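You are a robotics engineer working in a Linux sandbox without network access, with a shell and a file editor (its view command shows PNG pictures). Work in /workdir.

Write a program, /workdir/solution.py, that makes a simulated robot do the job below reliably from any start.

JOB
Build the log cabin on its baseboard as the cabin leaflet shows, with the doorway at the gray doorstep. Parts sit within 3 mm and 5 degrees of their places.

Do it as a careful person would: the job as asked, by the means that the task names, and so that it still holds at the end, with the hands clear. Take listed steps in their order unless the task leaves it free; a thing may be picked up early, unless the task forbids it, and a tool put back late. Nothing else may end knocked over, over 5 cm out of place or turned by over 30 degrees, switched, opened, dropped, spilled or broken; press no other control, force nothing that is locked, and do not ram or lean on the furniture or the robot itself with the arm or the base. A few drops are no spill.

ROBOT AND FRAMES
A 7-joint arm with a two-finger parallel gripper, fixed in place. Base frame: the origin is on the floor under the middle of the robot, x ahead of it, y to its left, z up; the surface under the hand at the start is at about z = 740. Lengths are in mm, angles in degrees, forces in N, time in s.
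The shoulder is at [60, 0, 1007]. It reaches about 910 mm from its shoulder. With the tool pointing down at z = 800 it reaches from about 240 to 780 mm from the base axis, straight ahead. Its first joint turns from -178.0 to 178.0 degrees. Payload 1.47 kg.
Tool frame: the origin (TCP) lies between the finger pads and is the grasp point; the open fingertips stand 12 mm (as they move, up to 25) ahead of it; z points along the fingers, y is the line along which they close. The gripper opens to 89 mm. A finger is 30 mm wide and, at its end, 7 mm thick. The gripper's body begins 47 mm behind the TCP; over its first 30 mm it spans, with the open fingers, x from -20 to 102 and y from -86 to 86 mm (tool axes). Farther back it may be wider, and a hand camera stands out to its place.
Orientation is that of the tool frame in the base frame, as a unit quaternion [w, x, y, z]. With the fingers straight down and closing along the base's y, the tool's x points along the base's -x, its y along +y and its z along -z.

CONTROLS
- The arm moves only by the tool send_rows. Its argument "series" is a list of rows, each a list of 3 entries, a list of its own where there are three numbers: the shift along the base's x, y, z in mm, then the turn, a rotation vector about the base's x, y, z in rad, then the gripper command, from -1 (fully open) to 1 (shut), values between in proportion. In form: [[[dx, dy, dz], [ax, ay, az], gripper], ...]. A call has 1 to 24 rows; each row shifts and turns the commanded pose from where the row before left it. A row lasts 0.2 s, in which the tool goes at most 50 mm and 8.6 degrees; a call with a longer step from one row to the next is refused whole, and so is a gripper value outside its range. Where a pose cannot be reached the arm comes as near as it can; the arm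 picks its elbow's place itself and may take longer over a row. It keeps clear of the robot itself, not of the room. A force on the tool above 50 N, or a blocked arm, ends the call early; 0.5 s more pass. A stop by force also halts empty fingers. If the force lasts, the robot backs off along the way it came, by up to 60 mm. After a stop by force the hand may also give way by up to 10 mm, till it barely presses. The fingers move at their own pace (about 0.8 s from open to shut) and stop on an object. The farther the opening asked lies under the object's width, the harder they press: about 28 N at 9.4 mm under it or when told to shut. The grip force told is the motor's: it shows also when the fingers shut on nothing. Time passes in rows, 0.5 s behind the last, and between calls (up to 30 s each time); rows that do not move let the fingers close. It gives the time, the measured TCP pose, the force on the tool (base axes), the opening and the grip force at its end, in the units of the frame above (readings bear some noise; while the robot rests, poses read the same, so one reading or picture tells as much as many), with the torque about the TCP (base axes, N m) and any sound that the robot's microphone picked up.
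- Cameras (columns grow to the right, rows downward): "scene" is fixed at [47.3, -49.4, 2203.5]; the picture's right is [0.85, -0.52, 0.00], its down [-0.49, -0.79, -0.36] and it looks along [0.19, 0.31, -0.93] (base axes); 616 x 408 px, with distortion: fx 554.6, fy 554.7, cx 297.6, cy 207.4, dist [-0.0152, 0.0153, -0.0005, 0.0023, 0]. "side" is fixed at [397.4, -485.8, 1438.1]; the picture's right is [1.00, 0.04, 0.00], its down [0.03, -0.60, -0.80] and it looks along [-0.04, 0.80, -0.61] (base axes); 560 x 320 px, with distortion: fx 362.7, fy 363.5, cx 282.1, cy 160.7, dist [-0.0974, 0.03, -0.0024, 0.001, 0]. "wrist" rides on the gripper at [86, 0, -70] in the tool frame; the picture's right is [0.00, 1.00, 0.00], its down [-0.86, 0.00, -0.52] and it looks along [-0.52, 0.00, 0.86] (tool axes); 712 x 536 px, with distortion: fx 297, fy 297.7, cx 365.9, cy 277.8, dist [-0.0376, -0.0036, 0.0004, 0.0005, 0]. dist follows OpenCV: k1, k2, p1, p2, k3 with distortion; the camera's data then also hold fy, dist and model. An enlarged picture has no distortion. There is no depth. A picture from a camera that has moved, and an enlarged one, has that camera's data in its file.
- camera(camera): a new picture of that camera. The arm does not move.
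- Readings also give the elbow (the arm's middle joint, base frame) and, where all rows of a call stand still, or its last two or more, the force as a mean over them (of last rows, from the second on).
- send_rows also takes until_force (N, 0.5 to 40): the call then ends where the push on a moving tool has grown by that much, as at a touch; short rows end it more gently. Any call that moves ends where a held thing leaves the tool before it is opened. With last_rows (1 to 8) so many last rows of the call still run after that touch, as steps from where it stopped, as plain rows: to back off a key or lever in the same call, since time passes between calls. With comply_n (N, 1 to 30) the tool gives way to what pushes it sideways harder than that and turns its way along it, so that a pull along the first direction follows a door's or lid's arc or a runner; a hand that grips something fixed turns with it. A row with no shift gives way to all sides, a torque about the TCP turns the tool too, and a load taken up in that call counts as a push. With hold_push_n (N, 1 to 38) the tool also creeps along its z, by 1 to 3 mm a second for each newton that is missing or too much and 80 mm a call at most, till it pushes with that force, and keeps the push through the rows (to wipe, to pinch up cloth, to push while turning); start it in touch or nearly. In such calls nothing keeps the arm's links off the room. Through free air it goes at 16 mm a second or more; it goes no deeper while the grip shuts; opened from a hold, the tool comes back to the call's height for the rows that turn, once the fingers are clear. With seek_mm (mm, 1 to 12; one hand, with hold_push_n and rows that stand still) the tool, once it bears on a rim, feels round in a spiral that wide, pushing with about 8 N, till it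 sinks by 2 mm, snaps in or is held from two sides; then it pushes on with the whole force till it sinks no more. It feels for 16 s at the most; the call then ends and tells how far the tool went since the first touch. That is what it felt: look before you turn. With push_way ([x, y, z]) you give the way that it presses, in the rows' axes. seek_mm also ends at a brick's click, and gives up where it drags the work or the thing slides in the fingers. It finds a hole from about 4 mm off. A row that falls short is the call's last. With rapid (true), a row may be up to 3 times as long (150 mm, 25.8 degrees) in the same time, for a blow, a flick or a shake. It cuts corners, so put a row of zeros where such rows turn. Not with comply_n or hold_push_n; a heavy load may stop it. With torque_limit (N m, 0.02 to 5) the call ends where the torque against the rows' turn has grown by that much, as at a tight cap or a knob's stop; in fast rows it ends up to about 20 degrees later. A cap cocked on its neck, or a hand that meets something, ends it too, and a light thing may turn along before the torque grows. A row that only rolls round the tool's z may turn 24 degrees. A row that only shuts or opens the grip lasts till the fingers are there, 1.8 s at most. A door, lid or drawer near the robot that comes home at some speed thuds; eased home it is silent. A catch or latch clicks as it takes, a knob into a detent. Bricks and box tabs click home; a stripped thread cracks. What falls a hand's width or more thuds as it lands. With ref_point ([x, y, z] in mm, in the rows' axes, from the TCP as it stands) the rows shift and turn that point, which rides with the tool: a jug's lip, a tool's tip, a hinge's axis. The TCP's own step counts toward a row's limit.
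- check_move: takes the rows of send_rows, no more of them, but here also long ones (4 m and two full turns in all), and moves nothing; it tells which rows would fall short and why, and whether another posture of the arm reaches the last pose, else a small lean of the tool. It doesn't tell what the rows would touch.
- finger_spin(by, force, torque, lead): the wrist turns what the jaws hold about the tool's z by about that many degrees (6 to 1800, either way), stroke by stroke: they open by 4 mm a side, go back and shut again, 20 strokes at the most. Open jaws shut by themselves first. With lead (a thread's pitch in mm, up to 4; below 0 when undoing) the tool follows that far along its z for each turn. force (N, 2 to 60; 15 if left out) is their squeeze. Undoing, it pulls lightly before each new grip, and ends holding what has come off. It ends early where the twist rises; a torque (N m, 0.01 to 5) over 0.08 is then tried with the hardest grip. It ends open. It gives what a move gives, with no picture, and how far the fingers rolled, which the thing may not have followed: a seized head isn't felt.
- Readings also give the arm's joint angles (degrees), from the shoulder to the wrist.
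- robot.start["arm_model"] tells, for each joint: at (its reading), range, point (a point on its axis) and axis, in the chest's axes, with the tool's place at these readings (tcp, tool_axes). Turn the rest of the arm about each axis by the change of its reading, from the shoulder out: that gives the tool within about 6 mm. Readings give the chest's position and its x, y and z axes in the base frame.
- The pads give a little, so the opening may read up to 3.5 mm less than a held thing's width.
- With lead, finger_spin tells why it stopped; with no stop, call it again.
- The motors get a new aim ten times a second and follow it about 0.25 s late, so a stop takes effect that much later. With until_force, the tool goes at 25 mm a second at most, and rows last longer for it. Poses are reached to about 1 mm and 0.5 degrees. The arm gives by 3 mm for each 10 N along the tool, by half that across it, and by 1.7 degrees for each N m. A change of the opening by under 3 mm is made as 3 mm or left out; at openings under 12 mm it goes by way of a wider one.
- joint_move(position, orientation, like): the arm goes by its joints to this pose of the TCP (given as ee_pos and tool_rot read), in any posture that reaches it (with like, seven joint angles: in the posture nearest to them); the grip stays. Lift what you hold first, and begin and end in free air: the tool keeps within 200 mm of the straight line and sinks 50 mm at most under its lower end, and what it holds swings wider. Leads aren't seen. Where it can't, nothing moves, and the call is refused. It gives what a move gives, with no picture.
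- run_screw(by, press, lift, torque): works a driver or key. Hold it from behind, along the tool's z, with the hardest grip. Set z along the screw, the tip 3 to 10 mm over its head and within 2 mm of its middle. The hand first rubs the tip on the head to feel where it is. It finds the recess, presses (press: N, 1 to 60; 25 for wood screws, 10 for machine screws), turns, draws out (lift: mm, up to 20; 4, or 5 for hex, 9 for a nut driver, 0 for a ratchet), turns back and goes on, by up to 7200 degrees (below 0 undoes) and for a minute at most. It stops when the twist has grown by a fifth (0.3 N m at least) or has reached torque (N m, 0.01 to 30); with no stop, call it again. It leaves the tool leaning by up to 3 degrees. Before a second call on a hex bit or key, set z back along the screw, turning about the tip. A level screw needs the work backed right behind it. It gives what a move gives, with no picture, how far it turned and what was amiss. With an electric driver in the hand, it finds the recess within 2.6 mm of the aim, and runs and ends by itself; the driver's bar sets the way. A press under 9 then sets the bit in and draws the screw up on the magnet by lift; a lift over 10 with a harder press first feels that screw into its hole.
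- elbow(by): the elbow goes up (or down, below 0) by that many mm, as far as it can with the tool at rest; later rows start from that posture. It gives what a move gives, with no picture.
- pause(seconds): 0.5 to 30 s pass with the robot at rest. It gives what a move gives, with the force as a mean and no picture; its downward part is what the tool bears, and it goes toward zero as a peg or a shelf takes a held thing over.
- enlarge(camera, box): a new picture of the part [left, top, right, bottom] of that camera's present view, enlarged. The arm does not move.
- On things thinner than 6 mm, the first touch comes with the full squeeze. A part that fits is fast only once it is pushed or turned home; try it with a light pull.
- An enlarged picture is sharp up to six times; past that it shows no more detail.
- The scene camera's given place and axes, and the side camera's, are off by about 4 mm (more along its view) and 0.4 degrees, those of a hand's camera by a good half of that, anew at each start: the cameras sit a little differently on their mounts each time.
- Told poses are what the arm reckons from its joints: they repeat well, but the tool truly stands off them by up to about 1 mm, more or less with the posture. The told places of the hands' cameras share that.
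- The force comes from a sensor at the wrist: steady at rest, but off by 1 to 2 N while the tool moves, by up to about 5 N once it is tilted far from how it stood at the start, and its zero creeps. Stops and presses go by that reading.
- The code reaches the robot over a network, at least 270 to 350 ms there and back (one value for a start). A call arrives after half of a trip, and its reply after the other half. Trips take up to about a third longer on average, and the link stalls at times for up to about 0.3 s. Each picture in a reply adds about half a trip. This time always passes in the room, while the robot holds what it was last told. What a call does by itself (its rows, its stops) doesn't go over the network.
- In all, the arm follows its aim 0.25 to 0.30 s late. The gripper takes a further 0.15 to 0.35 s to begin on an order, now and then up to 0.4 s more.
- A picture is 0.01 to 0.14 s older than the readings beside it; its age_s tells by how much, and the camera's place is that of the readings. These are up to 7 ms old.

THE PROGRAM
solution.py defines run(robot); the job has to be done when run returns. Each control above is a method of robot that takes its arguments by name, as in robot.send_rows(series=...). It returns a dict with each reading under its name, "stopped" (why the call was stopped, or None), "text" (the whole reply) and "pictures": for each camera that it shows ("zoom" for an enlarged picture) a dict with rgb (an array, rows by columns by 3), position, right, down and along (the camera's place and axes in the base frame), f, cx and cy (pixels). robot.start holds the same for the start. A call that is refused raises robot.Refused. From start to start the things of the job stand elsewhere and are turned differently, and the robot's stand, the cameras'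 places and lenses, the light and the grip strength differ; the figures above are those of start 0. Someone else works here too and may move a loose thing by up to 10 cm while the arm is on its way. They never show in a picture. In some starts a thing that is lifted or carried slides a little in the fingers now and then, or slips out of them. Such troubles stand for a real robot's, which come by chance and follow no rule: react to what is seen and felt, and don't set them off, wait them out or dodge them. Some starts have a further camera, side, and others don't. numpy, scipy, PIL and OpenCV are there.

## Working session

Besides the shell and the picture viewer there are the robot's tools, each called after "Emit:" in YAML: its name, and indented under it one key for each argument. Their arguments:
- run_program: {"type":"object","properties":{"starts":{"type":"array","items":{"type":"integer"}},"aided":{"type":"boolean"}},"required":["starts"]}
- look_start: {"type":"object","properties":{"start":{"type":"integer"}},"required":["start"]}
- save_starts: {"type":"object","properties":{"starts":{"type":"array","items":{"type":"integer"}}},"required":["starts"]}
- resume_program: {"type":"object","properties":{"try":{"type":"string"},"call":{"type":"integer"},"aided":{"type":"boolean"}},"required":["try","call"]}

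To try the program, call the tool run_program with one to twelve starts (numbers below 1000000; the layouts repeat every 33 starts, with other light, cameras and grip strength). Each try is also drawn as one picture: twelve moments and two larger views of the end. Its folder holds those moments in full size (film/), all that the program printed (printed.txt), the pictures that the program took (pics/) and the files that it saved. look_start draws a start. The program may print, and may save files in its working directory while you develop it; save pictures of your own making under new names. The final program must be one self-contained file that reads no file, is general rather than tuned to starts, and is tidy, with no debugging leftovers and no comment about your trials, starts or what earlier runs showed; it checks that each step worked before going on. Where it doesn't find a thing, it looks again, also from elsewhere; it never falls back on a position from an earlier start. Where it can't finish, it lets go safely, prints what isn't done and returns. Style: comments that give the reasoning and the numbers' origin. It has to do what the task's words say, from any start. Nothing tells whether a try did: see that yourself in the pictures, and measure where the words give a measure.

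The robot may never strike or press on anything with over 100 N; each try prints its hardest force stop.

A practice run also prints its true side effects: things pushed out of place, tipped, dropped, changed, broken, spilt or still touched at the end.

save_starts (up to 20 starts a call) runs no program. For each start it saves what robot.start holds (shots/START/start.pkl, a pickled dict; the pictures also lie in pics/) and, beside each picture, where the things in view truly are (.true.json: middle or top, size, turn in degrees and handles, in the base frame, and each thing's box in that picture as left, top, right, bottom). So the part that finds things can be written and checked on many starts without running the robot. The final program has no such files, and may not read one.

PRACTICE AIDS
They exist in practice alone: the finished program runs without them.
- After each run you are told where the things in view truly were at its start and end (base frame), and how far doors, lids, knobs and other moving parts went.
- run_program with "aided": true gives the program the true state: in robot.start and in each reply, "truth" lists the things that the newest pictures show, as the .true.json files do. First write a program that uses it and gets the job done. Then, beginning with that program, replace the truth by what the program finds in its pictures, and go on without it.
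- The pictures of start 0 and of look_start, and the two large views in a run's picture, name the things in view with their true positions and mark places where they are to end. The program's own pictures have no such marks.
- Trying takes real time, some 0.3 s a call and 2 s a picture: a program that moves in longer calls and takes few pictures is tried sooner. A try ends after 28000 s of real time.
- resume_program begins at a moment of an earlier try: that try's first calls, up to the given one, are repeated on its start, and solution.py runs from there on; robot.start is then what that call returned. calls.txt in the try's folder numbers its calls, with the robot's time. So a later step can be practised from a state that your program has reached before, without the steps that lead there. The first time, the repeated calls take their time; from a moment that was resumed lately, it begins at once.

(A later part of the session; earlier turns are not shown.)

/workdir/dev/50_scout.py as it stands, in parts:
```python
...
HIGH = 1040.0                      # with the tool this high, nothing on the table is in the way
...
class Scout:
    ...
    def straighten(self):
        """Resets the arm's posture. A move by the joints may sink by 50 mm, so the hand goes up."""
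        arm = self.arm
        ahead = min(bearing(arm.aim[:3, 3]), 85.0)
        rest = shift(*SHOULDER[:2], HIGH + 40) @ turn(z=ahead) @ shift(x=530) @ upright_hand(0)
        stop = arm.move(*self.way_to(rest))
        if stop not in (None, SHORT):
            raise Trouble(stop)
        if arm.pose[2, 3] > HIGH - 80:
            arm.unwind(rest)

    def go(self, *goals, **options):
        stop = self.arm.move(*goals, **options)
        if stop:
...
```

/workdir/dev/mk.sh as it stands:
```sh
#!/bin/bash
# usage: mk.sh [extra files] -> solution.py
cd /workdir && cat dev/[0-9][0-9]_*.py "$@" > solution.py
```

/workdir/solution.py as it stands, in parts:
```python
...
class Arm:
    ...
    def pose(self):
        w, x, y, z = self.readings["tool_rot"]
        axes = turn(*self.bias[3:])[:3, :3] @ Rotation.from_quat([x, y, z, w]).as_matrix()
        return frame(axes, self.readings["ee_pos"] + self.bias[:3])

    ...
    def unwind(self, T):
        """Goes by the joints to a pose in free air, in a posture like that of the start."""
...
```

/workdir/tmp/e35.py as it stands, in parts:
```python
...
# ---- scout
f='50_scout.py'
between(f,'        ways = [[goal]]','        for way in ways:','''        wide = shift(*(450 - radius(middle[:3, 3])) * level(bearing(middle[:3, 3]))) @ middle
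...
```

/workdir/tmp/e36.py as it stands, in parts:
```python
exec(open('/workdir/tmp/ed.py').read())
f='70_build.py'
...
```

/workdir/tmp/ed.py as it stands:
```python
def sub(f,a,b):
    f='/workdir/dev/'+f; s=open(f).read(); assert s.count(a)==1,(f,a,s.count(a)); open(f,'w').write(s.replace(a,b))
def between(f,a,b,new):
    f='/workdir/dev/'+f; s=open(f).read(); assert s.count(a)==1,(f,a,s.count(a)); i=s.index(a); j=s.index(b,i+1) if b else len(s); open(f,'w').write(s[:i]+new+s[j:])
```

```bash
cd /workdir && cat dev/60_plan.py
```

```text
# ---------------------------------------------------------------- grips and ways

HOVER = 50.0                       # the hand comes to a part, and leaves it, straight over this way
APPROACH = 36.0                    # from so high a part is lowered into its seat: nearly two logs
FINGER_W = 30.0
PUSH_GAP = 6.0                     # so far behind a part the fingers come down to push it
OVERHANG = 2.5                     # how far past a ledge the middle of a part's weight is let go


class Grip:
    """A way to take a part across its section, and the opening to come with."""

    def __init__(self, body, tool, hold, width, opening):
        self.body, self.width, self.opening = body, width, opening
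        self.tool = tool           # the tool's pose in the part's frame
        self.hold = hold           # the part's pose in the tool frame, once the pads have shut

    @property
    def T(self):
        return self.body.T @ self.tool


def grips(world, body, for_seating):
    """The grips on a part, best first.

    For seating, the pads lie flat on the part, and its end (a doorway log's notched one) lies
    45 to 97 mm ahead, where the camera measures it well.
    """
    half = body.size[0] / 2
    best = {"door": -13.0}.get(body.kind, max(0.0, half - 88))
    stations = [best + s * gap for gap in (0, 5, 10, 18, 30, 45, 62, 80) for s in (-1, 1)][1:]
    rises = {"slat": (1.5, 2.5), "gable": (13.0, 22.0)}.get(body.kind, (2.5, 6.0, 10.5))
    if not body.upright:
        rises = (2.5, 6.0)
        if body.kind == "gable":                               # foot to apex, or foot to lip
            rises, stations = (2.5, 6.0, 10.5), (0, -7, 7, -half - 1, half + 1)
    pitches = (0, -10, 10, -20, 20) if for_seating else (0, -15, 15, -30, 30, -45, 45)
    rolls = (0,) if for_seating else (0, -10, 10, -20, 20)
    if not for_seating and abs((body.T @ body.resting)[2, 1]) > 0.4:
        rolls += (-40, 40)                                     # it leans, so the pads must turn it
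    spares = (12.0, 6.0) if body.match > 0.55 else (20.0, 12.0, 6.0)
    # A doorway log is short enough to be taken by its ends too.
    flips = (0, 180, 90, 270) if body.kind == "door" and not for_seating else (0, 180)
    options = itertools.product(flips, stations, rises, pitches, rolls, spares)

    def cost(option):
        flip, along, rise, pitch, roll, spare = option
        return (abs(along - best) / 20 + rises.index(rise) + abs(pitch) / 15 + abs(roll) / 5
                + 1.5 * spares.index(spare) + wrists[flip] / 200 + flip % 180 / 20
                + 6 * failures[flip, along])

    frames = {flip: body.resting @ turn(z=flip) for flip in flips}
    wrists = {flip: abs(wrap(heading((body.T @ F)[:3, 0]) - bearing(body.middle)))
              for flip, F in frames.items()}
    # Where a grip has failed, something unseen may be in the way.
    failures = {(flip, along): sum(math.dist(carry(body.T @ F, [along, 0, 0])[:2], miss[:2, 3]) < 25
                                   for miss in world.misses)
                for flip, F in frames.items() for along in stations}
    sections = {}
    for flip, along, rise, pitch, roll, spare in sorted(options, key=cost):
        if abs(along) > (13 if flip % 180 else half + 1) or for_seating and (
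                not 45 <= half - along <= 97 or body.kind == "door" and flip):
            continue
        if (flip, along) not in sections:
            points = carry(inv(frames[flip]), body.shape.at)
            across = points[abs(points[:, 0] - along) < 15, 1]
            sections[flip, along] = across.min(), across.max(), points[:, 2].min()
        low, high, under = sections[flip, along]
        # `rise` is the height of the fingertips' lowest corner over the part's underside.
        height = under + rise + 15 * abs(math.sin(math.radians(pitch))) \
            + (high - low) / 2 * abs(math.sin(math.radians(roll)))
        tips = frames[flip] @ shift(along, (low + high) / 2, height)
        hand = turn(y=pitch) @ turn(x=180) @ shift(z=-tip_ahead(high - low))
        tool = tips @ turn(x=roll) @ hand
        # Each pad has to reach 3 mm down a side of the part.
        x, y, z = carry(inv(tool), body.shape.at).T
        pinched = y[(abs(x) < 14) & (z < tip_ahead(high - low) - 3)]
        if min(pinched.max(initial=0), -pinched.min(initial=0)) > (high - low) / 2 - 2:
            # Rolled pads may or may not turn the part with them, so half of the roll is assumed.
            yield Grip(body, tool, inv(tips @ turn(x=roll / 2) @ hand), high - low,
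                       min(FULL_OPEN, high - low + spare + 0.4 * abs(roll)))


def is_free(world, grip):
    """Do the hand, on its way in and as it shuts, and the part, on its way out, stay clear?"""
    body, hand = grip.body, hand_points(round(grip.opening))
    way = [grip.T @ shift(z=-back) for back in (0, 12, 28, HOVER)]
    return (all(world.clearance(carry(T, hand), (), 2) >= 1.3 for T in way)
            and world.clearance(carry(grip.T, hand_points(round(grip.width))), [body], 2) >= 1.3
            and all(world.clearance(carry(T @ inv(grip.tool), body.shape.at[::4]), [body], 2) > 0
                    for T in way[1:])
            and max(strain(way[0]), strain(way[-1])) < 0.95
            and all(abs(twist(inv(miss) @ grip.T)).max() > 8 for miss in world.misses))


def any_grip(world, body):
    options = grips(world, body, for_seating=False)
    return next((grip for grip in options if is_free(world, grip)), None)


def is_near(world, body, seat):
    """Does the part lie in its seat, or a slat at least in line with it?"""
    offs = [twist(inv(world.base.T @ seat.T @ twin) @ body.T) for twin in TWINS[seat.kind]]
    limits = [30 if seat.kind == "slat" else 4, 4, 4, 10, 5, 5]
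    return any((abs(off) < limits).all() for off in offs)


def seating(world, seat, grip):
    """The pose, in the baseboard's frame, in which a part so gripped can be let go; or None."""
    hand = hand_points(round(grip.width + 8))
    for entry in seat.entries:
        over = shift(*APPROACH * (world.base.T @ entry)[:3, 2])
        poses = [entry @ twin for twin in TWINS[seat.kind]]
        tools = [(world.base.T @ pose @ inv(grip.hold), pose) for pose in poses]
        for T, pose in sorted(tools, key=lambda pair: strain(pair[0])):
            if T[2, 2] < -0.7 and max(strain(T), strain(over @ T)) < 0.95 and all(
                    world.clearance(carry(T @ shift(z=-back), hand), [grip.body], 2) > 0.4
                    for back in (0, 10, 25)):
                return pose
    return None


def free_spots(world, body):
    """Poses in which the part would lie as now, but level, clear of all and easy to reach."""
    under = carry(inv(body.resting), body.shape.points)[:, 2].min()
    spots = carry(world.table, [(u, v, 0) for u in range(-560, 561, 20)
                                for v in range(60 - int(TABLE[1] / 2), 61, 20)])
    spots = [spot for spot in spots if not world.behind_cabin(spot)]
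    for spot in sorted(spots, key=lambda p: abs(radius(p) - 480) + math.dist(p, body.middle) / 4):
        for swing in (0, 180, 90, -90):
            T = (shift(*spot[:2], world.ground(spot[None])[0] - under)
                 @ turn(z=heading(world.table[:3, 0]) + swing) @ inv(body.resting))
            points = carry(T, body.shape.at[::4])
            if np.ptp(world.ground(points)) == 0 and world.has_room(points, 22.0, body):
                # An upright part is to go to its seat from there, by one of the best grips.
                best = itertools.islice(grips(world, Body(body.kind, T), for_seating=True), 12)
                if not body.upright or any(is_free(world, grip) for grip in best):
                    yield T


def ledge_spots(world, body):
    """Poses on the boards' edges from which a lying part rolls off once it is let go.

    The 9 mm drop gives a log a quarter turn; a gable, whose foot is to overhang, stays leaning
    on the edge.
    """
    lying = inv(body.resting)
    low = carry(lying, body.shape.points).min(0)
    weight = carry(lying, body.shape.weight)
    spots = []
    for board, yaw, flip in itertools.product(world.boards, (0, 90, 180, 270), (0, 180)):
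        pose = turn(z=flip) @ shift(0, -weight[1], -low[2]) @ lying
        if body.kind != "gable" or pose[1, 2] > 0:
            half = abs(carry(turn(z=yaw), board.shape.high))
            reach = half[0] + 0.6 * low[0]
            for along in np.arange(-reach, reach, 15.0):
                edge = board.T @ turn(z=yaw) @ shift(along, -half[1] - OVERHANG, BOARD_H)
                beyond = max(0.0, abs(along) - low[0] + 5 - half[0])   # past the board's corner
                spots.append((abs(radius(edge[:3, 3]) - 480) + 15 * beyond, edge, pose))
    for _, edge, pose in sorted(spots, key=lambda spot: spot[0]):
        points = carry(pose, body.shape.at[::4])
        swept = carry(edge, np.vstack([points, points - [0, 16, 5], points - [0, 32, 5]]))
        if not (world.on_table(swept, 10) and world.has_room(swept, 12.0, body)):
            continue
        way = righting(edge @ pose) if body.kind == "gable" else ()
        if all(strain(T) < 0.8 and world.clearance(carry(T, hand_points(0)), (), 2) > 1.3
               for T in way):
            yield edge @ pose


def pushing(*frames):
    """Tool poses that have the shut fingers' narrow side at each frame, facing along its x."""
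    ways = [[T @ shift(-FINGER_W / 2, 0, tip_ahead(0)) @ upright_hand(yaw) for T in frames]
            for yaw in (0, 180)]
    return min(ways, key=lambda way: max(map(strain, way)))


def righting(T):
    """The way on which the shut fingers stand up a gable that was let go on a ledge.

    As the gable rises round the ledge, its foot's upper edge goes from 25 mm before the ledge
    and 13 mm up, first inward and then steeply down. The fingers follow that edge, which would
    jam if it had to slide along them.
    """
    weight = carry(T, SHAPES["gable"].weight) - (GABLE_W / 2 + BOARD_H) * UP
    ledge = shift(*weight) @ turn(z=heading(T[:3, 2])) @ shift(x=OVERHANG)
    return pushing(*(ledge @ shift(-gap, 0, height)
                     for gap, height in ((40, 10), (19, 9.5), (16, 2.5), (13, 2.5))))


def nudges(world, body, seat, past):
    """The ways on which the shut fingers push a gable or slat along to its seat, or so far past.

    Across the roof a slat goes with the gables, so these are held to less than half the tolerance.
    """
    error = (body.T - world.base.T @ seat.T)[:3, 3]
    gables = [(other, 2.0, 0) for other in SEATS if other.kind == "gable"]
    jobs = {"gable": [(seat, 1.3, past)], "slat": gables + [(seat, 1.6, past)]}
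    for pushed, limit, beyond in jobs.get(seat.kind, ()):
        place = world.base.T @ pushed.T
        off = error @ place[:3, 0]
        if abs(off) > limit:
            end = (shift(*place[:3, 3]) @ turn(z=heading(-off * place[:3, 0]))
                   @ shift(SHAPES[pushed.kind].low[0], 0, -4))
            yield pushing(end @ shift(x=-abs(off) - PUSH_GAP), end @ shift(x=beyond))


def pushes(body):
    """Headings, and tool poses from which the shut fingers could push a part that way."""
    for lean, aside, rise, yaw, way in itertools.product(
            (0, -20, 20), (0, -4, 4), (3.0, 10.5), (90, -90, 0, 180), (90, 270, 0, 180)):
        ahead = heading(body.T[:3, 0]) + way
        points = carry(turn(z=-ahead) @ body.T, body.shape.at)
        tail = points[points[:, 0] < points[:, 0].min() + (8 if way % 180 else 3)]
        behind = PUSH_GAP + (7 if yaw % 180 else FINGER_W / 2)
        if rise < np.ptp(tail[:, 2]) - 2.8:
            tips = shift(tail[:, 0].min() - behind, tail[:, 1].mean() + aside,
                         tail[:, 2].min() + rise)
            yield ahead, (turn(z=ahead) @ tips @ turn(x=lean) @ shift(z=tip_ahead(0))
                          @ upright_hand(yaw))


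def drags(body):
    """Headings, and tool poses from which the shut fingers could come down on a part to drag it."""
    top = shift(*body.middle[:2], body.points[:, 2].max() + 4) @ turn(z=heading(body.T[:3, 0]))
    ways = [90, 270] + [way + slant for slant in (0, -6, 6, -15, 15, -35, 35) for way in (0, 180)]
    for lean, station, yaw, way in itertools.product(
            (0, -12, 12, -24, 24), (0, -0.25, 0.25, -0.45, 0.45), (0, 180), ways):
        yield heading(body.T[:3, 0]) + way, (top @ shift(x=station * body.size[0]) @ turn(x=lean)
                                             @ shift(z=tip_ahead(0)) @ upright_hand(yaw))


def freeing(world, body):
    """How the shut fingers move a hemmed-in part: whether they drag, and from where to where.

    They go as far as it takes for a grip or else, off the baseboard, to where it has most room.
    """
    here = body.T
    # A sample of the grips is enough, and one that is found so has some room to spare.
    sample = list(grips(world, body, for_seating=False))
    sample = sample[::1 + len(sample) // 400]

    @functools.lru_cache(None)
    def outcome(ahead, distance):
        """None if the part can't go so far; else 1000 if it can be gripped there, or its room."""
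        points = carry(turn(z=-ahead) @ here, body.shape.at)
        points = points[points[:, 2] > points[:, 2].min() + 3]
        if world.raised(body):                 # only its nose can run into something
            points = points[points[:, 0] > points[:, 0].max() - 10]
        gaps = [world.clearance(carry(turn(z=ahead) @ shift(x=gone), points), [body], 2)
                for gone in range(0, distance + 1, 5)]
        # The part may brush along what it lies against.
        if min(gaps) < min(0.0, gaps[0]) - 1.5 or not world.on_table(
                body.middle + distance * level(ahead), 40):
            return None
        body.T = shift(*distance * level(ahead)) @ here
        worth = 1000 if any(is_free(world, grip) for grip in sample) else world.room_round(body)
        body.T = here
        return worth

    best = world.room_round(body) + 2 if not world.on_base(body) else 999, None
    ways = [(False, PUSH_GAP + 3, *way) for way in pushes(body)]
    ways += [(True, 0, *way) for way in drags(body) if not world.raised(body)]
    for drag, slack, ahead, start in ways:
        if strain(start) > 0.9 or any(
                world.clearance(carry(start @ shift(z=-back), hand_points(0)), (), 2) < 1
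                for back in (0, 20, HOVER)):
            continue
        for distance in (10, 20, 30, 45, 60, 80, 100, 120, 140):
            end = shift(*(distance + slack) * level(ahead)) @ start
            if (strain(end) > 0.9 or world.clearance(carry(end, hand_points(0)), [body], 2) < 0
                    or outcome(ahead, distance) is None):
                break
            if outcome(ahead, distance) > best[0]:
                best = outcome(ahead, distance), (drag, start, end)
            if best[0] == 1000:
                return best[1]
    return best[1]
```

```bash
cd /workdir && cp -r dev bak/dev_050 && python3 - <<'E'
exec(open('/workdir/tmp/ed.py').read())
sub('50_scout.py','''        if arm.pose[2, 3] > HIGH - 80:
            arm.unwind(rest)
''','''        if arm.pose[2, 3] > HIGH - 80:
            # If the joints find no way, nothing moves, and the present posture has to do.
            with contextlib.suppress(self.robot.Refused):
                arm.unwind(rest)
''')
E
dev/mk.sh dev/zz_debug.py && python3 -m py_compile solution.py && echo ok; cat dev/20_shapes.py dev/25_seats.py
```

```text
ok
# ---------------------------------------------------------------- the parts
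# All sizes were measured in enlarged pictures of the parts. A part's x runs
# along it and its z points up when it stands as in the cabin.

LOG_W, LOG_H = 14.4, 19.5          # section of a log
LOG_ROUND = 3.4                    # radius of the section's corners
CHAMFER = 0.8                      # on the ends and on the notches' shoulders
NOTCH_W, NOTCH_D = 15.8, LOG_H / 4
BAY_X, BAY_Y = 76.0, 38.0          # the walls' middles on the baseboard
BASE_H = 21.2                      # the baseboard's thickness
GABLE_L, GABLE_W, GABLE_H = 134.0, 14.4, 51.2
EAVE_X, EAVE_Z = 58.3, 17.3        # the corner where a gable's slope meets its lip
SLOPE = 30.0
BOARD_H = 9.0                      # the two boards on which the parts are laid out
RAIL_H, RAIL_X = 8.0, 65.0         # the two square rails under the slats, and where they cross them
SLAT_L, SLAT_W, SLAT_H = 200.0, 32.6, 6.0


class Shape:
    """A rigid thing made of convex pieces, each given as (paint, corners)."""

    def __init__(self, pieces):
        self.paints = [paint for paint, _ in pieces]
        self.corners = [np.array(c, float) for _, c in pieces]
        self.points = np.vstack(self.corners)
        self.low, self.high = self.points.min(0), self.points.max(0)
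        hulls = [ConvexHull(c) for c in self.corners]
        self.planes = [np.unique(h.equations.round(5), axis=0) for h in hulls]
        # For keeping clear of it, pieces that lie in one row count as one solid.
        lanes = {}
        for paint, corners in zip(self.paints, self.corners):
            lanes.setdefault((paint, round(corners[:, 1].mean())), []).extend(corners)
        self.solids = [np.unique(ConvexHull(c).equations.round(5), axis=0) for c in lanes.values()]
        rows = [row for k, hull in enumerate(hulls) for row in self._edge_samples(k, hull)]
        self.at, self.tangent, self.side_a, self.side_b, self.span, self.piece = (
            np.array(column) for column in zip(*rows))

    def contains(self, points):
        return np.any([(points @ planes[:, :3].T + planes[:, 3]).max(1) < 0
                       for planes in self.planes], axis=0)

    def core(self):
        """Points that fill the shape, one for each 8 cubic mm."""
        lines = [np.arange(a + 1 + (b - a) % 2 / 2, b, 2.0) for a, b in zip(self.low, self.high)]
        points = np.stack(np.meshgrid(*lines), -1).reshape(-1, 3)
        return points[self.contains(points)]

    @property
    def weight(self):
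        """The middle of its weight."""
        return self.core.mean(0)

    def _edge_samples(self, k, hull, step=2.5):
        for face, (corners, neighbours) in enumerate(zip(hull.simplices, hull.neighbors)):
            for opposite, other in enumerate(neighbours):
                a, b = hull.equations[face, :3], hull.equations[other, :3]
                if other < face or a @ b > 0.9999:
                    continue
                p, q = hull.points[np.delete(corners, opposite)]
                length = np.linalg.norm(q - p)
                count = max(1, round(length / step))
                for point in p + np.outer((np.arange(count) + 0.5) / count, q - p):
                    # Where two pieces of one paint join, the picture shows no edge.
                    if not any((planes[:, :3] @ point + planes[:, 3]).max() < 0.02
                               for j, planes in enumerate(self.planes)
                               if j != k and self.paints[j] == self.paints[k]):
                        yield point, (q - p) / length, a, b, length / count, k


def box(x0, x1, y0, y1, z0, z1):
    return list(itertools.product((x0, x1), (y0, y1), (z0, z1)))


def log_section(inset=0.0):
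    arc = np.radians([0, 30, 60, 90])
    return [(sy * (LOG_W / 2 - LOG_ROUND + (LOG_ROUND - inset) * math.cos(a)),
             sz * (LOG_H / 2 - LOG_ROUND + (LOG_ROUND - inset) * math.sin(a)))
            for sy in (-1, 1) for sz in (-1, 1) for a in arc]


def log_pieces(length, notches, y=0.0, sill=False):
    """A log; a sill is a log's upper half."""
    floor = 0.0 if sill else -LOG_H
    cuts = [-length / 2] + [n + s * NOTCH_W / 2 for n in notches for s in (-1, 1)] + [length / 2]
    pieces = [[(x, y + sy, max(sz, floor))
               for x, inset in ((a, CHAMFER), (a + CHAMFER, 0), (b - CHAMFER, 0), (b, CHAMFER))
               for sy, sz in log_section(inset)] for a, b in zip(cuts[::2], cuts[1::2])]
    neck = NOTCH_W / 2 + CHAMFER
    pieces += [box(n - neck, n + neck, y - LOG_W / 2, y + LOG_W / 2, max(-NOTCH_D, floor), NOTCH_D)
               for n in notches]
    return [("log", corners) for corners in pieces]


def gable_pieces():
    """The origin lies half a log's height over the foot, as for the logs."""
    inner, outer, end = BAY_Y - NOTCH_W / 2, BAY_Y + NOTCH_W / 2, GABLE_L / 2
    outlines = [[(-EAVE_X, NOTCH_D), (EAVE_X, NOTCH_D), (EAVE_X, EAVE_Z), (0, GABLE_H),
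                 (-EAVE_X, EAVE_Z)], [(-inner, 0), (inner, 0), (inner, NOTCH_D), (-inner, NOTCH_D)]]
    for s in (-1, 1):
        lip = [(EAVE_X, 0), (end, 0), (end, 19.4), (61.3, 22.0), (EAVE_X, EAVE_Z)]
        foot = [(outer, 0), (EAVE_X, 0), (EAVE_X, NOTCH_D), (outer, NOTCH_D)]
        outlines += [[(s * x, z) for x, z in outline] for outline in (lip, foot)]
    return [("gable", [(x, s * GABLE_W / 2, z - LOG_H / 2) for x, z in outline for s in (-1, 1)])
            for outline in outlines]


SHAPES = {
    "long": Shape(log_pieces(190.0, (-BAY_X, BAY_X))),
    "end": Shape(log_pieces(114.0, (-BAY_Y, BAY_Y))),
    "door": Shape(log_pieces(75.0, (18.5,))),        # its notch is at the +x end
    "gable": Shape(gable_pieces()),
    "slat": Shape([("slat", box(-SLAT_L / 2, SLAT_L / 2, -SLAT_W / 2, SLAT_W / 2,
                                -SLAT_H / 2, SLAT_H / 2))]),
    # The rails' stretch under one slat; the slats are laid out 57 mm apart.
    "rails": Shape([("board", box(-29, 29, y - RAIL_H / 2, y + RAIL_H / 2, 0, RAIL_H))
                    for y in (-RAIL_X, RAIL_X)]),
    "board": Shape([("board", box(-145, 145, -159.5, 159.5, 0, BOARD_H))]),
    # The baseboard's origin lies between its two sills; the doorstep is toward -y.
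    "base": Shape([("base", box(-121.8, 121.8, -91.8, 75.6, -BASE_H, -1.5)
                    + box(-118.8, 118.8, -88.8, 72.6, -BASE_H, 0)),
                   ("step", box(-21.2, 21.2, -71.2, -48.8, 0, 5.7))]
                  + log_pieces(190.0, (-BAY_X, BAY_X), -BAY_Y, sill=True)
                  + log_pieces(190.0, (-BAY_X, BAY_X), BAY_Y, sill=True)),
}
NAMES = {"long": "long log", "end": "end log", "door": "doorway log", "gable": "gable",
         "slat": "roof slat"}


class Body:
    """A thing of some kind and its pose in the base frame."""

    def __init__(self, kind, T, shape=None):
        self.kind, self.shape, self.T = kind, shape or SHAPES[kind], T
        self.aloft = False         # in the hand it casts no shadow on its own outline
        self.match = 0.0           # share of its outline that the last fit found in the pictures
        self.seat = None           # its place in the cabin, once it is built in
        self.drift = np.zeros(3)   # how far it was seen off that, in the baseboard's axes
        self.error = 0.0           # the same, as a share of the tolerance

    @property
    def T(self):
        return self._T

    @T.setter
    def T(self, T):
        self._T, self.points = T, carry(T, self.shape.points)
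        self.low, self.high = self.points.min(0), self.points.max(0)

    @property
    def name(self):
        return NAMES[self.kind]

    @property
    def middle(self):
        return carry(self.T, (self.shape.low + self.shape.high) / 2)

    @property
    def size(self):
        return self.shape.high - self.shape.low

    @property
    def resting(self):
        """The quarter turns about x that bring the body's z nearest to upright."""
        return max((turn(x=angle) for angle in (0, 90, 180, 270)), key=lambda Q: (self.T @ Q)[2, 2])

    @property
    def upright(self):
        return abs(self.resting[2, 2]) > 0.5

    def near(self, other, gap):
        """A rough test: may the two be within that gap?"""
        spans = np.linalg.norm(self.size) + np.linalg.norm(other.size)
        return np.linalg.norm(self.middle - other.middle) < spans / 2 + gap

    def overlap(self, other):
        """The volume that the two bodies would have to share."""
        return 8.0 * other.shape.contains(carry(inv(other.T) @ self.T, self.shape.core)).sum()

    def distance(self, points):
        """How far each point lies outside the body, at the least; below 0 inside."""
        local = carry(inv(self.T), points)
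        found = np.maximum(local - self.shape.high, self.shape.low - local).max(-1)
        close = found < 25
        found[close] = np.min([(local[close] @ planes[:, :3].T + planes[:, 3]).max(-1, initial=-99)
                               for planes in self.shape.solids], axis=0)
        return found

    def hits(self, eye, targets, short=0.3):
        """For each target, the piece (or -1) that the sight line meets `short` mm before it."""
        back = inv(self.T)
        eye, targets = carry(back, eye), carry(back, targets)
        rays = targets - eye
        ends = 1 - short / np.linalg.norm(rays, axis=1)
        first, found = ends.copy(), np.full(len(targets), -1)
        with np.errstate(divide="ignore", invalid="ignore"):
            cuts = (np.array([self.shape.low, self.shape.high])[:, None] - eye) / rays
            near = np.flatnonzero(cuts.min(0).max(1) < np.minimum(cuts.max(0).min(1), ends))
            for k, planes in enumerate(self.shape.planes if len(near) else ()):
                # The pieces are shrunk a little, or an edge would hide itself.
                gap = planes[:, :3] @ eye + planes[:, 3] + 0.08
                rate = rays[near] @ planes[:, :3].T
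                cut = -gap / rate
                enter = np.where(rate < 0, cut, 0).max(1)
                leave = np.where(rate >= 0, cut, np.inf).min(1)
                met = (enter < leave) & (enter < first[near])
                first[near[met]], found[near[met]] = enter[met], k
        return found



# ---------------------------------------------------------------- the cabin

HALF_TURNS = [np.eye(4), turn(x=180), turn(z=180), turn(y=180)]
# The turns that leave a part alike.
TWINS = {"long": HALF_TURNS, "end": HALF_TURNS, "slat": HALF_TURNS,
         "door": HALF_TURNS[:2], "gable": HALF_TURNS[::2]}


class Seat:
    """A part's place in the cabin, as a pose in the baseboard's frame."""

    def __init__(self, name, kind, T):
        self.name, self.kind, self.T = name, kind, T
        self.entries = [T]         # the poses in which the part may be let go
        if kind == "slat":
            # Square to the back slope the hand would be out of reach, and its lower finger would
            # land on the slat below. So a slat is let go less steep than the roof and 2 mm over
            # it, and then slides down to its stop. The farther off the cabin stands, the less steep
            # it has to be, and the farther up: as it tips onto the slope, its lower edge drifts
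            # by a third of a millimetre for each degree, and must not come down on top of the stop.
            edge = shift(y=SLAT_W / 2, z=-SLAT_H / 2)
            self.entries = [T @ shift(0, 2 + less / 3, 2.0) @ edge @ turn(x=-less) @ inv(edge)
                            for less in (7, 10, 13, 17, 21, 26, 31, 36)]


def leaflet_seats():
    """The cabin leaflet's steps 2 to 10. Each course lies half a log over the one before."""
    seats = []
    for course in range(1, 8):
        z = course * LOG_H / 2
        sides = (("left", -1), ("right", 1))
        if course % 2:
            kind = "end" if course < 7 else "gable"
            parts = [(side, kind, shift(s * BAY_X, 0, z) @ turn(z=90)) for side, s in sides]
        else:
            parts = [("back", "long", shift(0, BAY_Y, z))]
            parts += [("front", "long", shift(0, -BAY_Y, z))] if course == 6 else [
                (side, "door", shift(s * (BAY_X - 18.5), -BAY_Y, z) @ turn(z=90 - s * 90))
                for side, s in sides]
        seats += [Seat(f"{side} {NAMES[kind]} of course {course}", kind, T)
                  for side, kind, T in parts]
    eave = shift(0, -EAVE_X, 3 * LOG_H + EAVE_Z) @ turn(x=SLOPE)
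    return seats + [Seat(f"{row} {side} roof slat", "slat",
                         turn(z=yaw) @ eave @ shift(y=(k + 0.5) * SLAT_W, z=SLAT_H / 2))
                    for k, row in enumerate(("lower", "upper"))
                    for side, yaw in (("back", 180), ("front", 0))]


SEATS = leaflet_seats()
```

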